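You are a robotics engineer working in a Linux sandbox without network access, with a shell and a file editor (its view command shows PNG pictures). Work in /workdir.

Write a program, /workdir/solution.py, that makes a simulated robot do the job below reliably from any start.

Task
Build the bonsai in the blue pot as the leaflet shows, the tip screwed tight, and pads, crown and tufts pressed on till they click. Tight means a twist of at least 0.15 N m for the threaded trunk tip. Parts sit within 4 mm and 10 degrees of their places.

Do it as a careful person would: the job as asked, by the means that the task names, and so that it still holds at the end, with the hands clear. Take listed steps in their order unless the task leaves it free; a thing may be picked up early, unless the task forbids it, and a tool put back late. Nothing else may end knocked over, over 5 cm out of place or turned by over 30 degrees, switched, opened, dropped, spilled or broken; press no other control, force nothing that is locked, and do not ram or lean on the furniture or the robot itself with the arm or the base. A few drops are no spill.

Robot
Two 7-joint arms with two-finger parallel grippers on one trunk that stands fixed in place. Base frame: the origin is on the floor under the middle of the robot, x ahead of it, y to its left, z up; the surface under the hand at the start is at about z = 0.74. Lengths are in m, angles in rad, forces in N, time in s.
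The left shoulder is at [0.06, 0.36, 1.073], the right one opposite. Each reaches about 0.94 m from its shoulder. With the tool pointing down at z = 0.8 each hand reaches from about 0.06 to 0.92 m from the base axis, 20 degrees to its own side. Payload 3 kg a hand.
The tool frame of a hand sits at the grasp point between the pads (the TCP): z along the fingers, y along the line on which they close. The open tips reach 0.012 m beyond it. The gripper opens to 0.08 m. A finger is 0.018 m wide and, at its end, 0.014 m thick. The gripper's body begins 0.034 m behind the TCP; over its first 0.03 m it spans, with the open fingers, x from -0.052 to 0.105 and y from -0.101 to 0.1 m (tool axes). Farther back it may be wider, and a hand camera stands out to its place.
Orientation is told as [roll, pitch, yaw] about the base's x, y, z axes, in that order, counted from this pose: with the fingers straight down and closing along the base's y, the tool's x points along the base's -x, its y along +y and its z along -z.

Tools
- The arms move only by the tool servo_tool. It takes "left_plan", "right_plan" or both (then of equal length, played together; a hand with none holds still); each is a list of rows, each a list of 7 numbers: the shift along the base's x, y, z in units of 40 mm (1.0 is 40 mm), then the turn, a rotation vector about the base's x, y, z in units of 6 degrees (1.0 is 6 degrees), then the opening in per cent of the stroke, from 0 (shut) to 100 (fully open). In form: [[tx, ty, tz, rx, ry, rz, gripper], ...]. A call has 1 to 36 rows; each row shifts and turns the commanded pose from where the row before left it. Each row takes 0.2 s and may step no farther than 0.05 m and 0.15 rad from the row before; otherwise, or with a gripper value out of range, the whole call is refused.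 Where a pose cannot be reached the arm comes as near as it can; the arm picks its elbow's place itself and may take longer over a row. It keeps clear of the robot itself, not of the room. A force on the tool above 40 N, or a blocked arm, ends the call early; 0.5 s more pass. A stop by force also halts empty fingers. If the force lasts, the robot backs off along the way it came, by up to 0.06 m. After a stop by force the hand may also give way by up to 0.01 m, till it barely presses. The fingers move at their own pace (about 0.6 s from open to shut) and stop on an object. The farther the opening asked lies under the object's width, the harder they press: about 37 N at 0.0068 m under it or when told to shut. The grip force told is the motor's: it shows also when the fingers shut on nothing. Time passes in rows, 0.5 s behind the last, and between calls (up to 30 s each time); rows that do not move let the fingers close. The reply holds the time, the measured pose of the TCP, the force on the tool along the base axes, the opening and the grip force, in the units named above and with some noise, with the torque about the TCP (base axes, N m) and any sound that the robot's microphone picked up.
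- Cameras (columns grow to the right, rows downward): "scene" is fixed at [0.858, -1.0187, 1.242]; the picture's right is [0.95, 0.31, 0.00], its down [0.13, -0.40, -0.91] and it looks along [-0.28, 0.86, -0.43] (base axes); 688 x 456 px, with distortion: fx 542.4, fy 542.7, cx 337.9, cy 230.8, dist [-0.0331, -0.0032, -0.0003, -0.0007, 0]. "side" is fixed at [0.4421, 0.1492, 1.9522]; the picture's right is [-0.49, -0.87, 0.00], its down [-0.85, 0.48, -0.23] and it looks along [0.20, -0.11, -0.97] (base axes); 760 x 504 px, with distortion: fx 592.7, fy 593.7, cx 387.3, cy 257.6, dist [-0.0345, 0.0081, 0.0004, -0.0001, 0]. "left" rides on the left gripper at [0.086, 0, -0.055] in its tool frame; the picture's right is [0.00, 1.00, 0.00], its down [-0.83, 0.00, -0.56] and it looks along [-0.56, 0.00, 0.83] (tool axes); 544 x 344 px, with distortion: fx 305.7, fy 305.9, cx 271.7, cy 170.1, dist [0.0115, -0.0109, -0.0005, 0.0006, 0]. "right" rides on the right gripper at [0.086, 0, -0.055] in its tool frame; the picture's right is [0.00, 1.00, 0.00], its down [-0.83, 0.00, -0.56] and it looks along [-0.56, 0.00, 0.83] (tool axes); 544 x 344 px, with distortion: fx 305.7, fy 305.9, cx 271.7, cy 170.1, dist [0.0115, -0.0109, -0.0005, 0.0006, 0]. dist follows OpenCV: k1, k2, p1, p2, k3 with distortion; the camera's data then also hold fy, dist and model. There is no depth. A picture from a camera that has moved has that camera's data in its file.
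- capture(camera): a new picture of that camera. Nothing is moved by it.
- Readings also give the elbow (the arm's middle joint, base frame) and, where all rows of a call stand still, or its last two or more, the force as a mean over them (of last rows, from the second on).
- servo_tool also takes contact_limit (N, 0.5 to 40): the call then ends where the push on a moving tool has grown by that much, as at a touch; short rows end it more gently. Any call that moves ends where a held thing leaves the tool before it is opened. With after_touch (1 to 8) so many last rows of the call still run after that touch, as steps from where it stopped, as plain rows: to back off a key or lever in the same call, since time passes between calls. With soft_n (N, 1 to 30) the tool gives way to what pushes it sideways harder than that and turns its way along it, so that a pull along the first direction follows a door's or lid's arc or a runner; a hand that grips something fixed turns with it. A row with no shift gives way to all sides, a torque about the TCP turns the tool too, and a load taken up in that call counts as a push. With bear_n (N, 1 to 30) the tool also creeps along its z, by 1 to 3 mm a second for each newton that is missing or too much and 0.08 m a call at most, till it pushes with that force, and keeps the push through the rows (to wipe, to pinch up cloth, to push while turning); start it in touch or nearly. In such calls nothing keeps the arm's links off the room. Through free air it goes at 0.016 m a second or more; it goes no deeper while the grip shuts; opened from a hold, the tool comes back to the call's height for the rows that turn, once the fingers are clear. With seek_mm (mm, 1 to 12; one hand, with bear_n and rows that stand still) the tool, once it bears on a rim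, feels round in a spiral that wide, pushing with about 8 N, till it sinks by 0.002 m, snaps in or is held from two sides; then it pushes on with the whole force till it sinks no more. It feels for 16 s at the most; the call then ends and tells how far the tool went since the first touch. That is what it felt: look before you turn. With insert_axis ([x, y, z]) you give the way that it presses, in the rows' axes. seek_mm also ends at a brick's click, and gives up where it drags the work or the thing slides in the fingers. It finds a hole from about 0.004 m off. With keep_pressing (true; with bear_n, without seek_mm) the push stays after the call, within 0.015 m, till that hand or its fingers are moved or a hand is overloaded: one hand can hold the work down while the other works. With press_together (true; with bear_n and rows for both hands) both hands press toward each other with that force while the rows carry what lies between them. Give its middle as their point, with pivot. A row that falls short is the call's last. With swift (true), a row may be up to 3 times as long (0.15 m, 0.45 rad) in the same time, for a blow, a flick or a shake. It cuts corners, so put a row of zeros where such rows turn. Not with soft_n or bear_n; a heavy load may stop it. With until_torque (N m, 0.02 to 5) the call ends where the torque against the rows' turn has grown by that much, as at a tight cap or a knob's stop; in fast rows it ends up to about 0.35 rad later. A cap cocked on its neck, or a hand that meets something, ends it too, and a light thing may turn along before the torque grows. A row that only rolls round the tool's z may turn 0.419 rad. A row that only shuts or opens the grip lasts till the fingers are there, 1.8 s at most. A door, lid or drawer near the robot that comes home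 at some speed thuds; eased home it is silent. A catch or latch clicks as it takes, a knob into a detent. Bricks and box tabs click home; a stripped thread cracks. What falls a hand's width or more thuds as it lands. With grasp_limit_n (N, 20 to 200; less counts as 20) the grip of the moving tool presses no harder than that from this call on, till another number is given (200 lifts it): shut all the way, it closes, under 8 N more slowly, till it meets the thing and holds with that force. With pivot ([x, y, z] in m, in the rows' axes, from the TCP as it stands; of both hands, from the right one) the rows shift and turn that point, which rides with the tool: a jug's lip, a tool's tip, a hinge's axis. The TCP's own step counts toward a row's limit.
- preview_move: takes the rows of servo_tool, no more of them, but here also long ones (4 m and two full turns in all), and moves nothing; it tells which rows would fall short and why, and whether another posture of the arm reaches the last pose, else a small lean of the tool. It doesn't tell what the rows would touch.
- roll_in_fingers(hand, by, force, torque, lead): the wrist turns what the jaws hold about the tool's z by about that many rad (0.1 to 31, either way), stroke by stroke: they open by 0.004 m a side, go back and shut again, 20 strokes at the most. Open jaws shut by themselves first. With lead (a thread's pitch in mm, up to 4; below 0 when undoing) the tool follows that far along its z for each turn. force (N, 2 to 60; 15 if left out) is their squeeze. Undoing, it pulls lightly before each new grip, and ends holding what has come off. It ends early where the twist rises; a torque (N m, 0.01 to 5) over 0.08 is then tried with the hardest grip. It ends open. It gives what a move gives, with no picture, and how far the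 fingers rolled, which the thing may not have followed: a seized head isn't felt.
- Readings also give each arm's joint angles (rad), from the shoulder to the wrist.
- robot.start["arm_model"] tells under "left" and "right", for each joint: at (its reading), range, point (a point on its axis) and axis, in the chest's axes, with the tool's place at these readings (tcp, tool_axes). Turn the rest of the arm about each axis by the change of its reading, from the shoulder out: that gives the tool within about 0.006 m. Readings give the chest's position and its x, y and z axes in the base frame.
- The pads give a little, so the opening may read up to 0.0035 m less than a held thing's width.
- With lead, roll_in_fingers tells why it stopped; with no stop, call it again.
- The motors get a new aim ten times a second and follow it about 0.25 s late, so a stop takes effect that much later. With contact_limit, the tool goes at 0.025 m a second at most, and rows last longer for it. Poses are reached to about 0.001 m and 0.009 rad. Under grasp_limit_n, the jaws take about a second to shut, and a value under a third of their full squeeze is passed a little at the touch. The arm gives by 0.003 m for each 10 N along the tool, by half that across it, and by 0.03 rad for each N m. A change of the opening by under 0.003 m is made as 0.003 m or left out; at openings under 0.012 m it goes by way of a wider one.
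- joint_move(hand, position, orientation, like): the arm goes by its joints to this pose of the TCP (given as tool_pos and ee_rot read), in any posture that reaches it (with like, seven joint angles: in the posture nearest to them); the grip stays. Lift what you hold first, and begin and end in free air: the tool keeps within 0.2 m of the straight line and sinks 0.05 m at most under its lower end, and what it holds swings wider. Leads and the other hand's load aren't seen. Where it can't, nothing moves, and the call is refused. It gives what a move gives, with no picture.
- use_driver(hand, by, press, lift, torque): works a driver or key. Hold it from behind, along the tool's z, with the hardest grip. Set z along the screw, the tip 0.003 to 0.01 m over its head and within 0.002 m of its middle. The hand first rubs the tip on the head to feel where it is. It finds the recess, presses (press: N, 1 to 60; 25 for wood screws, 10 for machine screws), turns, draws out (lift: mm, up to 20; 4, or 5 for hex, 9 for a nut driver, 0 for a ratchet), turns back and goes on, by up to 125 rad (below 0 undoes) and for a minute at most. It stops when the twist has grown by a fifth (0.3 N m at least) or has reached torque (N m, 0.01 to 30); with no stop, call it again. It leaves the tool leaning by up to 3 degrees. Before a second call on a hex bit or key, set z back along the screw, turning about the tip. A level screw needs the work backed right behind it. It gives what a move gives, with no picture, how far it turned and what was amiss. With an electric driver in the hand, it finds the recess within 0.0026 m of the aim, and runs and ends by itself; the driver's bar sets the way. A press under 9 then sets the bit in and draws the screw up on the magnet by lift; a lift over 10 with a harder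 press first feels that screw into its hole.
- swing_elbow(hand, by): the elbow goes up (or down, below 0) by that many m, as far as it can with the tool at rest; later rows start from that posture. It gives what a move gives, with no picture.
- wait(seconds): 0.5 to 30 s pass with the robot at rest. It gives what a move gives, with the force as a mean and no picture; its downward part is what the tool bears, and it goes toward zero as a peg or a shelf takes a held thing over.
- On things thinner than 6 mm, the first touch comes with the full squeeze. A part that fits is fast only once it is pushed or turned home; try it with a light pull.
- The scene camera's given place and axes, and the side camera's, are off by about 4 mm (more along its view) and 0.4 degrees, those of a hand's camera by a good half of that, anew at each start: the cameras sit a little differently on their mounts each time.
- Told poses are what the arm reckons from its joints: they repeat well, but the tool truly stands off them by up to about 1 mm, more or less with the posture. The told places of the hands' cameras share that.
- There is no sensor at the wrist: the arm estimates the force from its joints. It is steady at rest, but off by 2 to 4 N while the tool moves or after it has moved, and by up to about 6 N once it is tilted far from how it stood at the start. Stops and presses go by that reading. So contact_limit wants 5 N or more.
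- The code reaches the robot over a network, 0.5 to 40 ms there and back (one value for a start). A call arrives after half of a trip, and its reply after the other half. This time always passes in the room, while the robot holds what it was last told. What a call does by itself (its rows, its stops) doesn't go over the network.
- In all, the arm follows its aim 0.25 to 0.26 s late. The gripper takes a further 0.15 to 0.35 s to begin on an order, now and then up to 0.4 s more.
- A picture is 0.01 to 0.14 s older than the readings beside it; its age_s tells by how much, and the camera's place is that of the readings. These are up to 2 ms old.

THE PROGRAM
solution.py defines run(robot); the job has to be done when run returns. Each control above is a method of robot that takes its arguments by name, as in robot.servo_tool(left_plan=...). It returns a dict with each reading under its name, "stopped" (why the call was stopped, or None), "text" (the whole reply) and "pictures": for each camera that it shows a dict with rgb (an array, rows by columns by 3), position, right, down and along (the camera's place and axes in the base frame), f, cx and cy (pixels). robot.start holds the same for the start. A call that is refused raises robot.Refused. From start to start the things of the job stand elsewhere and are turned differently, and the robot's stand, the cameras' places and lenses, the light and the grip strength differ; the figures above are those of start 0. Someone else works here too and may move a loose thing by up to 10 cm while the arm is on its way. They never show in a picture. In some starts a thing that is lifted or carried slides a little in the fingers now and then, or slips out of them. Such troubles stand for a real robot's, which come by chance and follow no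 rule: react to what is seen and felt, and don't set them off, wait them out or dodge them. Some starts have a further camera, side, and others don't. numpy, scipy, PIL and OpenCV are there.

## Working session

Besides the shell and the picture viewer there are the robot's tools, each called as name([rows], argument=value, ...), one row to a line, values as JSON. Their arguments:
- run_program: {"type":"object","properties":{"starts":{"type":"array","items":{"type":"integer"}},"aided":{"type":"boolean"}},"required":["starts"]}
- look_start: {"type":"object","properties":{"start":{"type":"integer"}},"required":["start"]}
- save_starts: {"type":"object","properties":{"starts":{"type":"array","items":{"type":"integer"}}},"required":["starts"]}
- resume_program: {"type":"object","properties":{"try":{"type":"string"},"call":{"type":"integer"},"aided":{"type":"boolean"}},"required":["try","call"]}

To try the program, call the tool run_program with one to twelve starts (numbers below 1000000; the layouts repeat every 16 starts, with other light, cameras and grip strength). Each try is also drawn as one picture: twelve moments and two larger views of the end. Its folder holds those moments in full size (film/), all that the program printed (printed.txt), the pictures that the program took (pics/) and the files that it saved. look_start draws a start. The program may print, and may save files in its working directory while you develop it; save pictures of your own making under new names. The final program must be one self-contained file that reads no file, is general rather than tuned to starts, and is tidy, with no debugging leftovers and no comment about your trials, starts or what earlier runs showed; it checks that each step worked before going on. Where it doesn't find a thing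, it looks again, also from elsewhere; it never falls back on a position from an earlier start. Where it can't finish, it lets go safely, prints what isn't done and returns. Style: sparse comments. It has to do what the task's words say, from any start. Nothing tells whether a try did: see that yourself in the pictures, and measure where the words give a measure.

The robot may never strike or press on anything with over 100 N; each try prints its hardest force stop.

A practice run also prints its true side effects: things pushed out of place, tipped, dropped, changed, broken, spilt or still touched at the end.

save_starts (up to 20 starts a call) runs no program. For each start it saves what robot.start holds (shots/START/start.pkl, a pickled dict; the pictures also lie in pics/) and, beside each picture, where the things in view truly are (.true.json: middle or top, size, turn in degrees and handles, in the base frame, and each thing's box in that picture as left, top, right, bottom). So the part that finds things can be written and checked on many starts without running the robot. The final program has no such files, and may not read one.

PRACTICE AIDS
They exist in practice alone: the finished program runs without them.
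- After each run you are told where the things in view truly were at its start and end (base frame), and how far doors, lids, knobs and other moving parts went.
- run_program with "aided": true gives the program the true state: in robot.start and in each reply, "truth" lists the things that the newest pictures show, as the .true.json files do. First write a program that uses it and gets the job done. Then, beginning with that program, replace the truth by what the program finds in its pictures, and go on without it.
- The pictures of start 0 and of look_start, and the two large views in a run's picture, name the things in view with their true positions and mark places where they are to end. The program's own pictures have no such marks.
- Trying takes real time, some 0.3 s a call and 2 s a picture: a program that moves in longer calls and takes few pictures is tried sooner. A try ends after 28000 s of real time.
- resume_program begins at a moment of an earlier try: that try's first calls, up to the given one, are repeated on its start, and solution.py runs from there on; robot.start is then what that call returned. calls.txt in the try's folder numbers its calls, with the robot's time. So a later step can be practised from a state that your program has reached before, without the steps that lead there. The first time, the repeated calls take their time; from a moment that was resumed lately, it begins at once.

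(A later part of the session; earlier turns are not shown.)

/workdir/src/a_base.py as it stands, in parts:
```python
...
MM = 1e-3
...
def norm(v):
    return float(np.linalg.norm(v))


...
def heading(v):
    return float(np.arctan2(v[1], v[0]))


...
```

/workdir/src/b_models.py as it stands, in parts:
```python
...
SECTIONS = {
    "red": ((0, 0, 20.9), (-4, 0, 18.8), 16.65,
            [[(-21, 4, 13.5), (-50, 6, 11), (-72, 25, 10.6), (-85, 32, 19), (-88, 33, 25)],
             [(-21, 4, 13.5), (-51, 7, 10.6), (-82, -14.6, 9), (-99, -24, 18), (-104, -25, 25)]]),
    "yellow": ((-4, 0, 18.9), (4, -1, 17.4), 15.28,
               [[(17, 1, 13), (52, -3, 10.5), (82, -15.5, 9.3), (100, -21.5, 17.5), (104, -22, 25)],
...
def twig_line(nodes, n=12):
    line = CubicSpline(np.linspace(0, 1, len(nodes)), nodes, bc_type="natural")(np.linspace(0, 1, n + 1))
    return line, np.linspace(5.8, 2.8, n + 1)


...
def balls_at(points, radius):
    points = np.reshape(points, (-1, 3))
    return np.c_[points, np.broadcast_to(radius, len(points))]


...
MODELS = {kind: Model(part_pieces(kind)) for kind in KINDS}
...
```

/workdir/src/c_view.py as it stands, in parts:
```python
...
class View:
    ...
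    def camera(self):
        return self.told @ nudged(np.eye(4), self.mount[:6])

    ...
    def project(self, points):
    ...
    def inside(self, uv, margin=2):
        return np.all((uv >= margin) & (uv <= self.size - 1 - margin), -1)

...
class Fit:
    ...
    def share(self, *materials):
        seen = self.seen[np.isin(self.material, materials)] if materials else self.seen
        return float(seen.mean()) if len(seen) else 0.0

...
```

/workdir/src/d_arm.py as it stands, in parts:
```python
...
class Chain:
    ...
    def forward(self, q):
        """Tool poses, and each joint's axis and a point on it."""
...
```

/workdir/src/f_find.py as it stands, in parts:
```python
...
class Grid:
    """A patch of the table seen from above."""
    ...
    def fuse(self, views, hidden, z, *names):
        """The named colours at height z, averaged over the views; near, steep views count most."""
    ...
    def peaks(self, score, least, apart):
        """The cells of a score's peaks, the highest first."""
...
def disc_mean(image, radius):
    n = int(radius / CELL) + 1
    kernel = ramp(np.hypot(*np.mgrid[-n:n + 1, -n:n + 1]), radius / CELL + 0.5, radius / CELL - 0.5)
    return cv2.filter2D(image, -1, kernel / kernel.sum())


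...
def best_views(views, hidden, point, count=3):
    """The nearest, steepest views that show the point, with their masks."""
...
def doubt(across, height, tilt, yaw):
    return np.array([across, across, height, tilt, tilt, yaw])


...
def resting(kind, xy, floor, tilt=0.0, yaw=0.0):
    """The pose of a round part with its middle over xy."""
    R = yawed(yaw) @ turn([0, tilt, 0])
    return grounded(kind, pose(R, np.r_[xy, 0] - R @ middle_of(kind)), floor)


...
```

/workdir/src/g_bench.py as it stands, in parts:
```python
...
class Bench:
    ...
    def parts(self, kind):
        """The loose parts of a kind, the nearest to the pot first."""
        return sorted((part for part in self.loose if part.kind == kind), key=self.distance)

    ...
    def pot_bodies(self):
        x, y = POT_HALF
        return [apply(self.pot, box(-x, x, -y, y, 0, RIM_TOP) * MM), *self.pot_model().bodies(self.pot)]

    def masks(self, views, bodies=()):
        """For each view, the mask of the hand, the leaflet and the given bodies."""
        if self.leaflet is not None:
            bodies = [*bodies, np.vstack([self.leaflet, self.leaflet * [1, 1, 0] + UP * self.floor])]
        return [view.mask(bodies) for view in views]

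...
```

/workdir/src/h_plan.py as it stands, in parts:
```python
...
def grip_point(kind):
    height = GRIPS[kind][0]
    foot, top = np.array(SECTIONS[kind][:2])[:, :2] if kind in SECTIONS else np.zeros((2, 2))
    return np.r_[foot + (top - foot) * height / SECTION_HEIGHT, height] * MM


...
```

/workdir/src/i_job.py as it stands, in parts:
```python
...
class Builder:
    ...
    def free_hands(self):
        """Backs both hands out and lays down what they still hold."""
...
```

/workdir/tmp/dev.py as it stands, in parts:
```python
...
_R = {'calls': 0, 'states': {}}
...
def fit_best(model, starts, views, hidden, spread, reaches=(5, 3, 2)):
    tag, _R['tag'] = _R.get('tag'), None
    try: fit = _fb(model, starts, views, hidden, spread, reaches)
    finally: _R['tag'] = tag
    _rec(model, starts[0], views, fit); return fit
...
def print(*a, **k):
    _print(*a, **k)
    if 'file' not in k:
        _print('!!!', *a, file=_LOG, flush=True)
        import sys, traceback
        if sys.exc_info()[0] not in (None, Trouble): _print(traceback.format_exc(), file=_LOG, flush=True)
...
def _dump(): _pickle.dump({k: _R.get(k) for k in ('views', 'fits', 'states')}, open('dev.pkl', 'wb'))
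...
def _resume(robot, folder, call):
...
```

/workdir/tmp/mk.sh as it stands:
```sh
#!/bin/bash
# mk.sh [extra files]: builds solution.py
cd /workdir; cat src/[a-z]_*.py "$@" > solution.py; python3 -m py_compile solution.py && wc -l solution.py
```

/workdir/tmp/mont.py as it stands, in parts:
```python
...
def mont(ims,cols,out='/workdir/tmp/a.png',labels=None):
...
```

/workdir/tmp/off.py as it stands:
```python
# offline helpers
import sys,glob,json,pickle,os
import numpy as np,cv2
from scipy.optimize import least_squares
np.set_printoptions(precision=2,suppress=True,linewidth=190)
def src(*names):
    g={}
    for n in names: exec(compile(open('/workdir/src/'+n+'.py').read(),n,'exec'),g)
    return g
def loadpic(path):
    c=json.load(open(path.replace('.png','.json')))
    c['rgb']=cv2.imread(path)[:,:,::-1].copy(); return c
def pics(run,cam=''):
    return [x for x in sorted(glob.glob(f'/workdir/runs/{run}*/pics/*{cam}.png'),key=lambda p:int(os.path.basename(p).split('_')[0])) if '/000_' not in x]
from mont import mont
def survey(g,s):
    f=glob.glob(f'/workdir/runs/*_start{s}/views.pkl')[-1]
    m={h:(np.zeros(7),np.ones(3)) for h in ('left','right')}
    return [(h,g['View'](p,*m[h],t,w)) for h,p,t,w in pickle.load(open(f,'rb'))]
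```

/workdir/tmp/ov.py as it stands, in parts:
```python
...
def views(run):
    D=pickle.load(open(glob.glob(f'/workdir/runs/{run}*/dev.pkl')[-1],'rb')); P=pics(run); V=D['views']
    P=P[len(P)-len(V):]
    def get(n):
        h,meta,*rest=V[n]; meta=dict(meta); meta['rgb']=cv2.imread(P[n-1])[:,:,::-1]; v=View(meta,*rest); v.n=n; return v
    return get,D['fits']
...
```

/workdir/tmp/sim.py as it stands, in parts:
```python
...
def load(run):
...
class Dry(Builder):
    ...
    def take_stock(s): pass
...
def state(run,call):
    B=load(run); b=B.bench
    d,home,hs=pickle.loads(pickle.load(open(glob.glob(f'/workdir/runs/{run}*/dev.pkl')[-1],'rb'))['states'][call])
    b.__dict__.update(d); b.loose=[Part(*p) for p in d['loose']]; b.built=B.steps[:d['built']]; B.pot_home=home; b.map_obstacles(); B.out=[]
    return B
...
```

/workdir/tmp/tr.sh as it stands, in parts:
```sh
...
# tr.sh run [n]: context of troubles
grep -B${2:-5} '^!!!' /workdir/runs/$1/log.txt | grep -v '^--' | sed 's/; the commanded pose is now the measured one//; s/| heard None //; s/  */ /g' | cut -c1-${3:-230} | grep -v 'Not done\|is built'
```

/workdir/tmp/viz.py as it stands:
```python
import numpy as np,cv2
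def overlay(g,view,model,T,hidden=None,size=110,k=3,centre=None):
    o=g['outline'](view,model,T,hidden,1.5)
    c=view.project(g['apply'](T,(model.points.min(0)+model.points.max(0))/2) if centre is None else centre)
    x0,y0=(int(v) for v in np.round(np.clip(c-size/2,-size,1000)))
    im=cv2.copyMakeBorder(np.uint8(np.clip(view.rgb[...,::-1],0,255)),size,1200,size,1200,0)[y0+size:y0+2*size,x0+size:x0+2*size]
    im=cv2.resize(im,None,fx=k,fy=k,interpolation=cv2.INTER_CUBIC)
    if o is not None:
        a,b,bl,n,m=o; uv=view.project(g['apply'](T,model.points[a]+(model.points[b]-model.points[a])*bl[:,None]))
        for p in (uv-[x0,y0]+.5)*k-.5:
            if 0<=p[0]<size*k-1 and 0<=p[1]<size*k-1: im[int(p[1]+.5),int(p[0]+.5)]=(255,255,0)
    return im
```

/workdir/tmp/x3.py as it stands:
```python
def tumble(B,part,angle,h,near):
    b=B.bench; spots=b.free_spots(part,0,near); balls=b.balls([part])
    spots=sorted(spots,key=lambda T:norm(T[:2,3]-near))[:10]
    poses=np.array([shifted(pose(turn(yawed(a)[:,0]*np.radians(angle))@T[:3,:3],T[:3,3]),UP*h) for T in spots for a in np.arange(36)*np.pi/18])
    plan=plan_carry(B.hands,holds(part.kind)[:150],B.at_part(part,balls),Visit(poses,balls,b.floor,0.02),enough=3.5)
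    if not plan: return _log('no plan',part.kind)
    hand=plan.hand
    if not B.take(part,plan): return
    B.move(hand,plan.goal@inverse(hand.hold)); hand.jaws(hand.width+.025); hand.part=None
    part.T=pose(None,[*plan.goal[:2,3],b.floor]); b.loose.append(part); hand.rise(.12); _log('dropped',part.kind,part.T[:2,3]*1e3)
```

```bash
cd /workdir; d=$(ls -d runs/* | tail -1); echo $d; sed 's/; the commanded pose is now the measured one//; s/| heard None //; s/  */ /g' $d/log.txt | grep -v 'elbow\| part \[\|took\|plan [a-z]* [lr]' | cut -c1-600
```

```text
runs/044_start103
[86|7|c56] no plan pad
[133|14|c74] right stopped: None | heard thud F [-1.1, -0.8, -2.5] w 0.0791 z 0.8508 []
[136|14|c75] dropped crown [ 552.5 -307.5]
[136|15|c75] no plan tuft
[172|17|c95] dropped white [687.5 487.5]
[213|21|c117] dropped orange [687.5 262.5]
[258|27|c135] dropped blue [ 702.5 -262.5]
[258|31|c135] no plan red
[285|34|c151] left stopped: stopped in row 29 (left hand): the force on the tool passed its limit at 40 N (the readings are from after the stop); the commanded pose is now the me F [1.3, 1.0, 1.3] w 0.0354 z 0.916 []
[293|34|c151] travel left [ 11.8 -27.8 33. ]mm [ 6.6 16.9 -5.9]deg ik [-1.0, 0.99, 0.04, 1.66, 0.93, 2.27, -1.76] real [-1.31, 0.86, 0.45, 1.84, 0.76, 1.97, -1.31]
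!!! the left arm met something
[293|34|c152] left stopped: stopped in row 2 (left hand): the arm was blocked F [1.5, 1.4, 0.8] w 0.0354 z 0.9224 []
```

View /workdir/runs/044_start103/film.png

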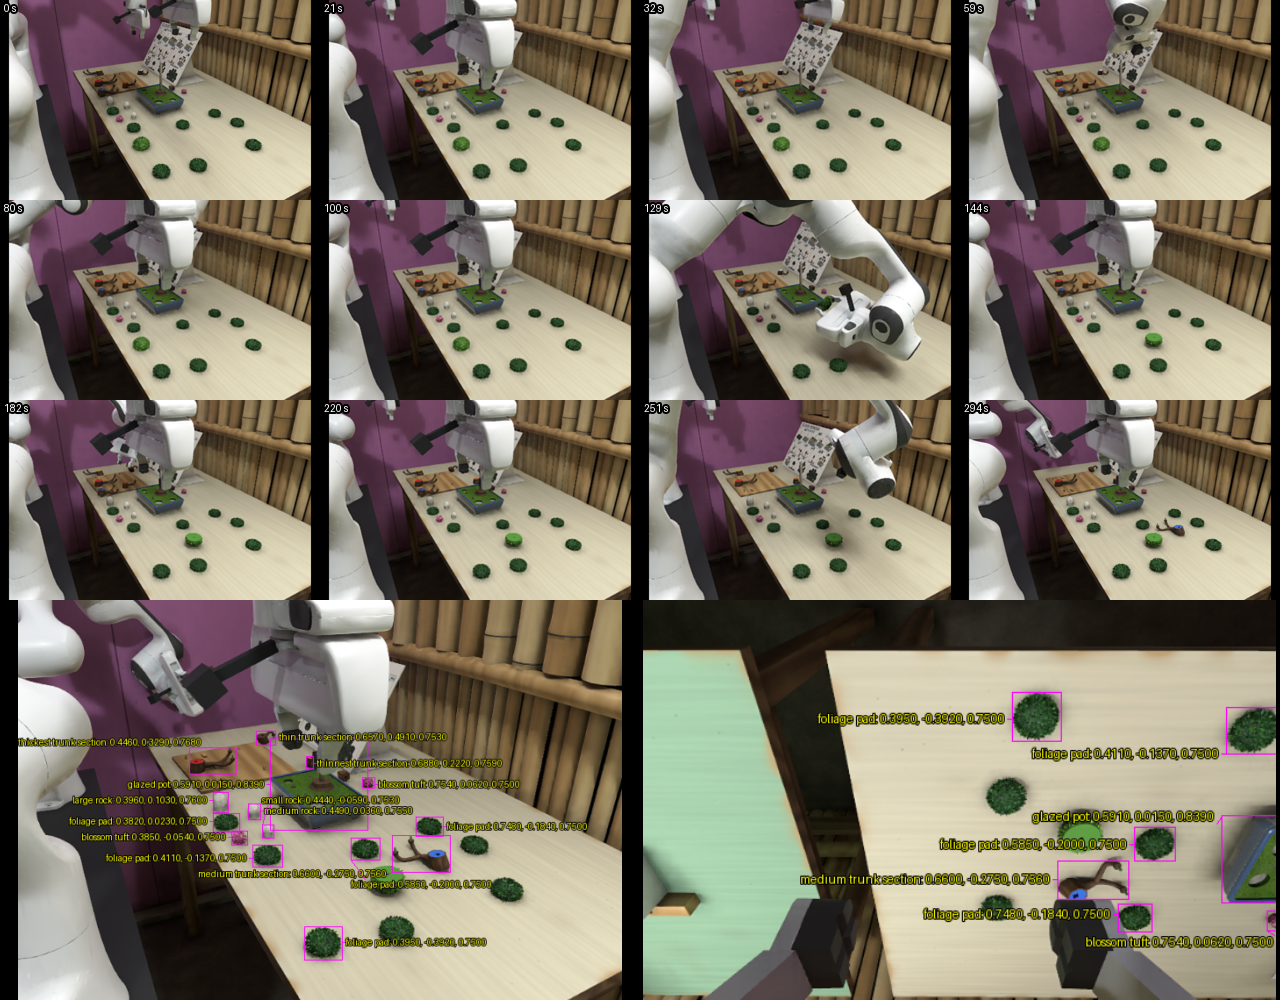

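```bash
cd /workdir; grep 'plan ' runs/044_start103/log.txt | sed 's/  */ /g' | cut -c1-220
```

```text
[86|7|c56] no plan pad
[86|10|c56] plan crown right cost 0.75 lean 29 w 58 at [0. 0. 7.5] drop 0 from [ 398.6 -245.6 757.9] z[-0.48, 0.08, -0.87] h-10.0 to [ 555.7 -322.1 850.4] z[-0.25, 0.93, 0.28] h-50.3
[136|15|c75] no plan tuft
[136|16|c75] plan white left cost 0.07 lean -0 w 32 at [0. 0. 2.5] drop 0 from [673.8 410.8 754.9] z[0.03, 0.02, -1.0] h134.7 to [680.7 502.3 847.5] z[0.49, -0.85, 0.17] h120.0
[172|19|c95] plan orange left cost 1.08 lean 28 w 30 at [0. 0. 2.5] drop 0 from [518.9 240.6 765.6] z[-0.46, -0.04, -0.89] h7.4 to [680.5 274.6 842.1] z[0.5, -0.87, 0.03] h120.0
[213|23|c117] plan blue right cost 1.37 lean -28 w 35 at [0. 0. 2.5] drop 0 from [384.6 206.7 764.9] z[0.37, 0.22, -0.9] h25.4 to [ 690.5 -270.8 862.4] z[0.5, 0.81, 0.29] h122.5
[258|31|c135] no plan red
[258|32|c135] plan yellow left cost 1.04 lean -15 w 38 at [0. 0. 2.5] drop 0 from [451.8 494.3 759.4] z[0.13, -0.36, -0.92] h-57.2 to [443.2 606.6 883. ] z[0.1, -0.92, 0.37] h-158.8
```

```bash
cd /workdir/tmp; cat > q42.py <<'EOF'
from sim import *
from scipy.spatial import ConvexHull
for name in SECTIONS:
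    foot,top,_,tw=SECTIONS[name]
    b=np.vstack([balls_at(*twig_line(n,40)) for n in tw]); seg=np.concatenate([np.linalg.norm(np.gradient(twig_line(n,40)[0],axis=0),axis=1) for n in tw])
    m=np.pi*b[:,3]**2*seg*(np.hypot(b[:,0],b[:,1])>foot[2]); M=np.pi*((foot[2]+top[2])/2)**2*25.5*.9
    com=(m@b[:,:3]+M*grip_point(name)/MM*[1,1,.85])/(m.sum()+M)*MM
    H=ConvexHull(MODELS[name].points).equations; d=-(H[:,:3]@com+H[:,3]); feet=com+H[:,:3]*d[:,None]
    ok=(feet@H[:,:3].T+H[:,3]).max(1)<1e-5
    out=[]
    for i in np.argsort(d):
        if ok[i] and all(H[i,:3]@n<.985 for n,_ in out): out.append((H[i,:3],d[i]))
    print(name,(com/MM).round(1).tolist(),[(round(float(np.degrees(np.arccos(-n[2])))),round(float(np.degrees(heading(n)))),round(float(h/MM),1)) for n,h in out])
EOF
python3 q42.py; cat > x2.py <<'EOF'
def run(robot):
    B=_resume(robot,'042_start103',56); b=B.bench; _R['calls']=135
    for h in B.hands: h.aim=h.tool; h.opening=h.width
    try:
        B.free_hands(); B.take_stock()
        for kind,i,angle,h,near in (('pad',2,120,.13,(.45,-.3)),('tuft',0,120,.13,(.42,-.1)),('blue',0,100,.11,(.62,-.3)),('orange',0,95,.1,(.45,.2)),
                                  ('red',0,100,.14,(.45,.25))):
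            try: tumble(B,b.parts(kind)[i],angle,h,np.array(near))
            except Trouble as e: print(e); B.free_hands()
        B.take_stock()
    finally: _dump()
EOF
bash mk.sh tmp/dev.py tmp/x3.py tmp/x2.py
```

```text
red [-18.8, 1.4, 11.9] [(0, 0, 11.9), (174, -15, 17.0), (97, 76, 22.1), (96, -83, 23.1), (70, 84, 24.1), (103, -11, 35.4)]
yellow [19.4, -0.5, 11.8] [(4, 11, 11.4), (174, -162, 17.0), (93, -96, 20.0), (72, -90, 21.4), (100, 106, 23.2), (71, 98, 25.0), (110, -169, 35.0)]
blue [2.5, 15.1, 11.8] [(0, 0, 11.8), (172, -86, 17.3), (100, -12, 20.0), (92, -162, 20.6), (68, -1, 22.5), (101, -101, 29.9), (103, -79, 29.9)]
white [-6.2, 0.8, 11.9] [(0, -180, 11.9), (96, 108, 14.3), (86, -91, 14.6), (170, 11, 16.2), (106, 34, 19.7), (102, -11, 20.3), (105, 11, 20.3)]
orange [4.5, -1.3, 12.1] [(0, 0, 12.1), (94, -91, 12.8), (92, 74, 13.5), (170, 169, 16.2), (141, -101, 18.2), (101, -169, 19.2), (100, 146, 19.3), (101, 169, 19.7)]
2394 solution.py
```

resume_program(try="044_start103", call=135)

```text
start 103: the program ran to its end; ended at 665 s after 228 calls; force stops 0; side effects: pine tuft on the floor; picture: runs/045_start103/film.png
truly, at the start (base frame, m): glazed pot middle [0.591, 0.015, 0.839], turned -89.0 degrees; large rock middle [0.396, 0.103, 0.76], turned -67.0 degrees; medium rock middle [0.449, 0.036, 0.755], turned -103.0 degrees; small rock middle [0.444, -0.059, 0.753], turned -47.0 degrees; thickest trunk section middle [0.446, 0.329, 0.768], turned -176.0 degrees; thick trunk section middle [0.419, 0.521, 0.759], turned 131.0 degrees; medium trunk section middle [0.415, 0.209, 0.767], turned -94.0 degrees; thin trunk section middle [0.678, 0.39, 0.759], turned 104.0 degrees; thinnest trunk section middle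 [0.539, 0.241, 0.768], turned 7.0 degrees; blossom tuft middle [0.385, -0.054, 0.75], turned -159.0 degrees; blossom tuft middle [0.754, 0.062, 0.75], turned 133.0 degrees; foliage pad middle [0.382, 0.023, 0.75], turned -76.0 degrees; foliage pad middle [0.411, -0.137, 0.75], turned -92.0 degrees; foliage pad middle [0.585, -0.2, 0.75], turned 57.0 degrees; foliage pad middle [0.748, -0.184, 0.75], turned 63.0 degrees; foliage pad middle [0.395, -0.392, 0.75], turned -96.0 degrees
truly, at the end (base frame, m): glazed pot middle [0.591, 0.015, 0.839], turned -89.0 degrees; large rock middle [0.396, 0.103, 0.76], turned -67.0 degrees; medium rock middle [0.449, 0.036, 0.755], turned -103.0 degrees; small rock middle [0.444, -0.059, 0.753], turned -47.0 degrees; thickest trunk section middle [0.743, 0.421, 0.767], turned 101.0 degrees; thick trunk section middle [0.419, 0.521, 0.759], turned 131.0 degrees; medium trunk section middle [0.502, 0.565, 0.756], turned 63.0 degrees; thin trunk section middle [0.636, 0.528, 0.759], turned 149.0 degrees; thinnest trunk section middle [0.73, 0.226, 0.752], turned 96.0 degrees; blossom tuft middle [0.385, -0.054, 0.75], turned -159.0 degrees; blossom tuft middle [0.352, 0.083, 0.014], turned 144.0 degrees; foliage pad middle [0.382, 0.023, 0.75], turned -76.0 degrees; foliage pad middle [0.496, -0.344, 0.75], turned 40.0 degrees; foliage pad middle [0.585, -0.2, 0.75], turned 57.0 degrees; foliage pad middle [0.748, -0.184, 0.75], turned 63.0 degrees; foliage pad middle [0.395, -0.392, 0.75], turned -96.0 degrees
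the left arm met something
```

```bash
cd /workdir; d=$(ls -d runs/* | tail -1); echo $d; sed 's/; the commanded pose is now the measured one//; s/| heard None //; s/  */ /g' $d/log.txt | grep -v 'elbow\| part \[\|took\|plan [a-z]* [lr]' | cut -c1-600
```

```text
runs/045_start103
[338|9|c194] pot [13, 14, 15, 16, 17, 18, 19, 20] [ 0.1 0.4 -0.2]mm [0. 0. 0.]deg share 0.90 n5973 last 0.92 n751
[338|16|c194] perched crown [13, 14, 15, 16, 17, 18, 19, 20] [528.8 15.9 785.8] z[1.0, 0.02, -0.06] h-177.4 0.34 n524
[338|16|c194] pot [591.3 15.3 740.3] z[0.0, 0.0, 1.0] h-88.8 mounts [array([ 0.8, -0.2, -2.7, 2.2, 1.8, -2.5, 0.5]), array([ 2. , -0.4, -0.6, 0.4, 0.5, -3.2, -0.3])]
[338|16|c194] loose 19 [('pad', 395, -393, 0), ('pad', 725, -418, 0), ('pad', 505, -418, 0), ('pad', 778, -283, 0), ('pad', 585, -198, 0), ('pad', 748, -183, 0), ('pad', 413, -133, 0), ('pad', 383, 22, 0), ('tuft', 753, 62, 0), ('tuft', 385, -55, 0), ('red', 401, 329, 0), ('yellow', 452, 491, 8), ('blue', 384, 210, 3), ('white', 619, 542, 2), ('orange', 516, 238, 1), ('tip', 717, 111, 101), ('medium rock', 445, 36, 0), ('small rock', 444, -58, 0), ('large rock', 396, 103, 0)]
[380|18|c218] right stopped: None | heard thud F [0.7, 0.2, -2.2] w 0.0736 z 0.8641 []
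[383|18|c219] dropped pad [ 445. -305.]
[421|21|c239] left stopped: None | heard thud F [-1.6, 0.3, 2.3] w 0.0506 z 0.8637 []
[422|21|c240] left stopped: None | heard thud F [-1.6, -0.4, 1.6] w 0.0506 z 0.9832 []
[424|21|c240] dropped tuft [ 415. -125.]
[459|27|c257] left stopped: stopped in row 6 (left hand): the arm was blocked (forearm on something outside) F [-1.3, 0.1, 2.7] w 0.0327 z 0.8603 []
[460|27|c257] travel left [ 0.4 -1.3 12.3]mm [-0.3 -1.1 -0.4]deg ik [0.37, 1.55, 1.01, 1.24, 2.86, 1.34, -0.63] real [0.31, 1.66, 1.16, 1.24, 2.85, 1.32, -0.72]
!!! the left arm met something
[514|33|c282] dropped orange [700. 250.]
[548|35|c300] dropped red [685. 325.]
[636|43|c353] pot [43, 44, 45, 46, 47, 48, 49, 50] [-0. -0.1 0.1]mm [-0. 0. -0.]deg share 0.88 n5964 last 0.95 n755
[665|47|c363] inspect pad [ 497.2 -344.4 761.9] z[-0.01, -0.02, -1.0] h-175.5 False True 53
[665|49|c363] perched tuft [43, 44, 45, 46, 47, 48, 49, 50] [705.7 125.6 803.2] z[-0.01, -0.0, 1.0] h0.5 0.13 n86
[665|51|c363] perched red [43, 44, 45, 46, 47, 48, 49, 50] [702.9 112. 767.6] z[0.26, 0.3, 0.92] h-109.2 0.21 n621
[665|52|c363] perched orange [43, 44, 45, 46, 47, 48, 49, 50] [708.6 151.8 790.5] z[0.25, -0.24, 0.94] h127.6 0.20 n420
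[665|55|c363] perched crown [43, 44, 45, 46, 47, 48, 49, 50] [528.5 15.5 784. ] z[1.0, 0.02, -0.04] h-176.0 0.34 n522
[665|55|c363] pot [591.1 15.2 740.3] z[0.0, 0.0, 1.0] h-88.8 mounts [array([ 0.8, -0.2, -2.7, 2.2, 1.8, -2.5, 0.5]), array([ 2. , -0.4, -0.6, 0.4, 0.5, -3.2, -0.3])]
[665|55|c363] loose 16 [('pad', 497, -344, 179), ('pad', 725, -418, 0), ('pad', 585, -198, 0), ('pad', 395, -393, 0), ('pad', 748, -183, 0), ('pad', 505, -418, 0), ('pad', 778, -283, 0), ('pad', 383, 22, 0), ('tuft', 388, -55, 0), ('yellow', 452, 490, 9), ('blue', 533, 552, 10), ('white', 619, 541, 3), ('tip', 717, 111, 100), ('medium rock', 445, 36, 0), ('small rock', 444, -58, 0), ('large rock', 395, 103, 0)]
```

```bash
cd /workdir/tmp; cat > q43.py <<'EOF'
from ov import *
get,f=views('045_start103')
V=[get(n) for n in range(31,43)]
ims=[];lab=[]
for name,p in (('crown',[.55,-.3,.755]),('pad',[.497,-.344,.755]),('red',[.743,.421,.76]),('orange',[.73,.226,.755])):
    vs=sorted([v for v in V if v.inside(v.project(p),20)],key=lambda v:norm(v.camera[:3,3]-p))[:4]
    for v in vs:
        u=v.project(p); im=cv2.getRectSubPix(np.uint8(v.rgb[...,::-1]).copy(),(150,120),tuple(map(float,u))); ims.append(cv2.resize(im,None,fx=2,fy=2)); lab.append(f'{name} {v.n}')
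mont(ims,4,labels=lab)
from sim import load
B=load('045_start103'); h=B.hands[0]
q=np.array([[0.31, 1.66, 1.16, 1.24, 2.85, 1.32, -0.72]]); T,ax,pts=h.chain.forward(q); print(T[0,:3,3].round(3),T[0,:3,2].round(2),pts[0,[1,3,5]].round(3), B.bench.leaflet.round(2), np.round(B.bench.table,2))
EOF
python3 q43.py
```

```text
[ 0.59 -0.31  0.86] [ 0.92 -0.35  0.2 ] [[ 0.06  0.36  1.07]
 [ 0.33  0.19  1.01]
 [ 0.42 -0.16  0.86]] [[0.75 0.57 0.74]
 [0.91 0.57 1.02]
 [0.75 0.14 0.74]
 [0.91 0.14 1.02]] [[ 0.33 -0.62]
 [ 1.03  0.66]]
```

View /workdir/tmp/a.png

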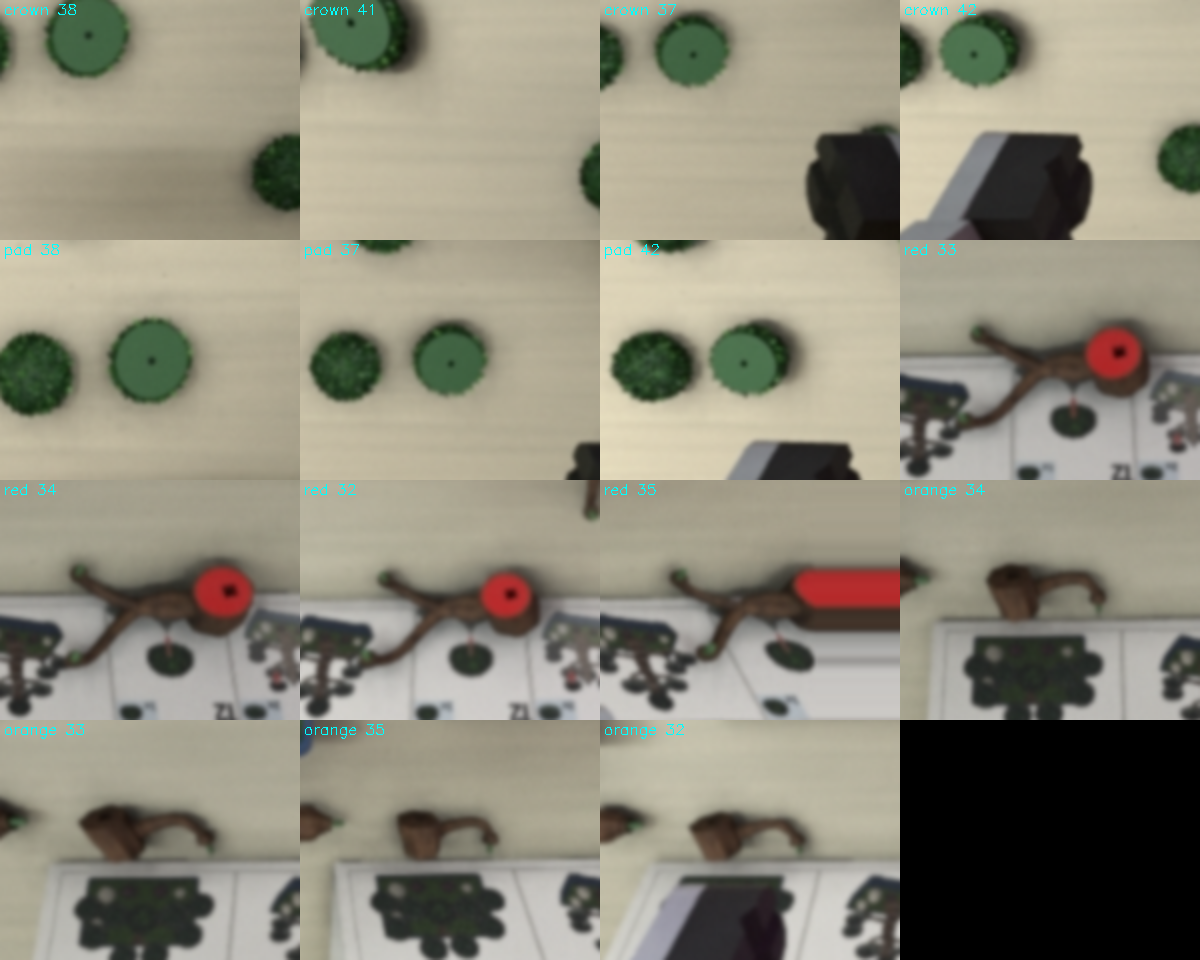

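```bash
cd /workdir/tmp; python3 - <<'EOF'
from ov import *
get,f=views('045_start103')
mont([cv2.resize(np.uint8(get(n).rgb[...,::-1]),None,fx=.75,fy=.75) for n in (37,38,39,40,41,42)],3,labels=[str(n) for n in range(37,43)])
EOF
```

```text
(no output)
```

View /workdir/tmp/a.png

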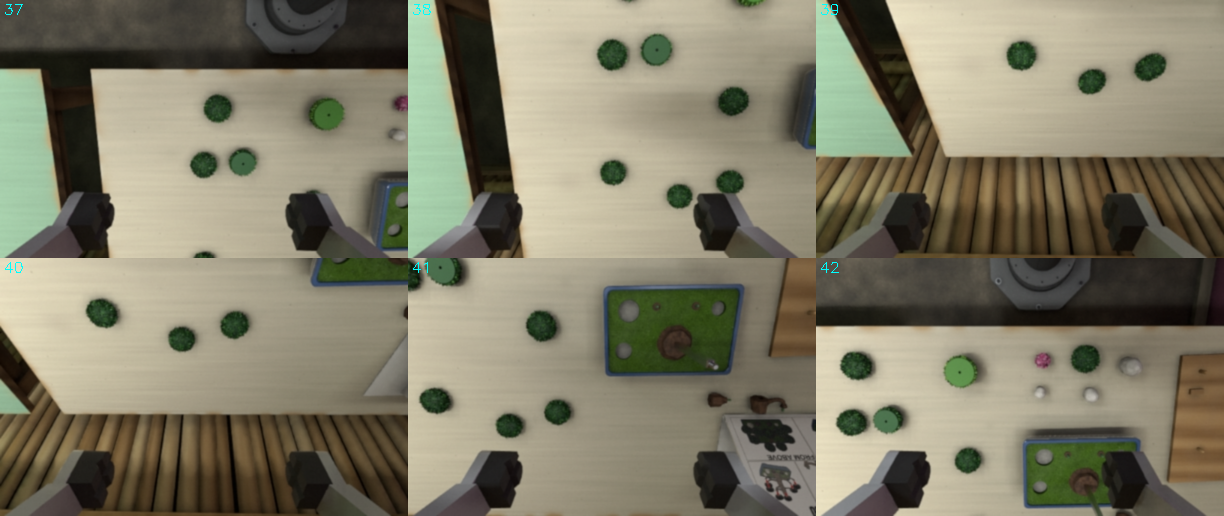

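```bash
cd /workdir/tmp; cat > q44.py <<'EOF'
from ov import *
from sim import state,Counter
import sim
G=sim.g
get,f=views('045_start103')
V=[get(n) for n in range(31,43)]
V=[G['View'].__new__(G['View']) for _ in V]; 
for v,n in zip(V,range(31,43)): v.__dict__.update(get(n).__dict__)
B=state('045_start103',363); b=B.bench
if __name__=='__main__':
    hidden=b.masks(V,b.pot_bodies()); grid=Grid(*b.table)
    leaf,lime=grid.fuse(V,hidden,b.floor+.014,'leaf','lime')
    for cell in grid.peaks(disc_mean(leaf,.022),.2,.04):
        xy=grid.xy[cell]; near=best_views(V,hidden,np.r_[xy,b.floor])
        print(xy.round(3).tolist(),round(float(disc_mean(leaf,.022)[cell]),2),round(float(disc_mean(lime,.018)[cell]),2),[(k,t,round(fit_best(MODELS[k],[resting(k,xy,b.floor,t)],*near,doubt(0.004, 0.0005, 0.01, 0.001),(6,5,3,2)).share(),2)) for k in ('pad','crown') for t in (0,3.14)])
EOF
python3 q44.py
```

```text
[0.403, -0.203] 1.0 0.11 [('pad', 0, 0.37), ('pad', 3.14, 0.4), ('crown', 0, 0.63), ('crown', 3.14, 0.95)]
[0.498, -0.345] 1.0 0.0 [('pad', 0, 0.83), ('pad', 3.14, 0.95), ('crown', 0, 0.46), ('crown', 3.14, 0.42)]
[0.395, -0.393] 1.0 -0.0 [('pad', 0, 1.0), ('pad', 3.14, 0.73), ('crown', 0, 0.36), ('crown', 3.14, 0.37)]
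[0.725, -0.418] 1.0 0.0 [('pad', 0, 0.98), ('pad', 3.14, 0.83), ('crown', 0, 0.39), ('crown', 3.14, 0.36)]
[0.748, -0.183] 1.0 0.0 [('pad', 0, 1.0), ('pad', 3.14, 0.74), ('crown', 0, 0.42), ('crown', 3.14, 0.33)]
[0.778, -0.283] 1.0 0.0 [('pad', 0, 1.0), ('pad', 3.14, 0.92), ('crown', 0, 0.49), ('crown', 3.14, 0.41)]
[0.505, -0.418] 1.0 0.0 [('pad', 0, 0.99), ('pad', 3.14, 0.64), ('crown', 0, 0.45), ('crown', 3.14, 0.36)]
[0.585, -0.198] 0.99 0.0 [('pad', 0, 1.0), ('pad', 3.14, 0.66), ('crown', 0, 0.5), ('crown', 3.14, 0.33)]
[0.383, 0.022] 0.99 0.0 [('pad', 0, 1.0), ('pad', 3.14, 0.59), ('crown', 0, 0.37), ('crown', 3.14, 0.36)]
[0.423, -0.168] 0.21 0.08 [('pad', 0, 0.14), ('pad', 3.14, 0.1), ('crown', 0, 0.08), ('crown', 3.14, 0.1)]
```

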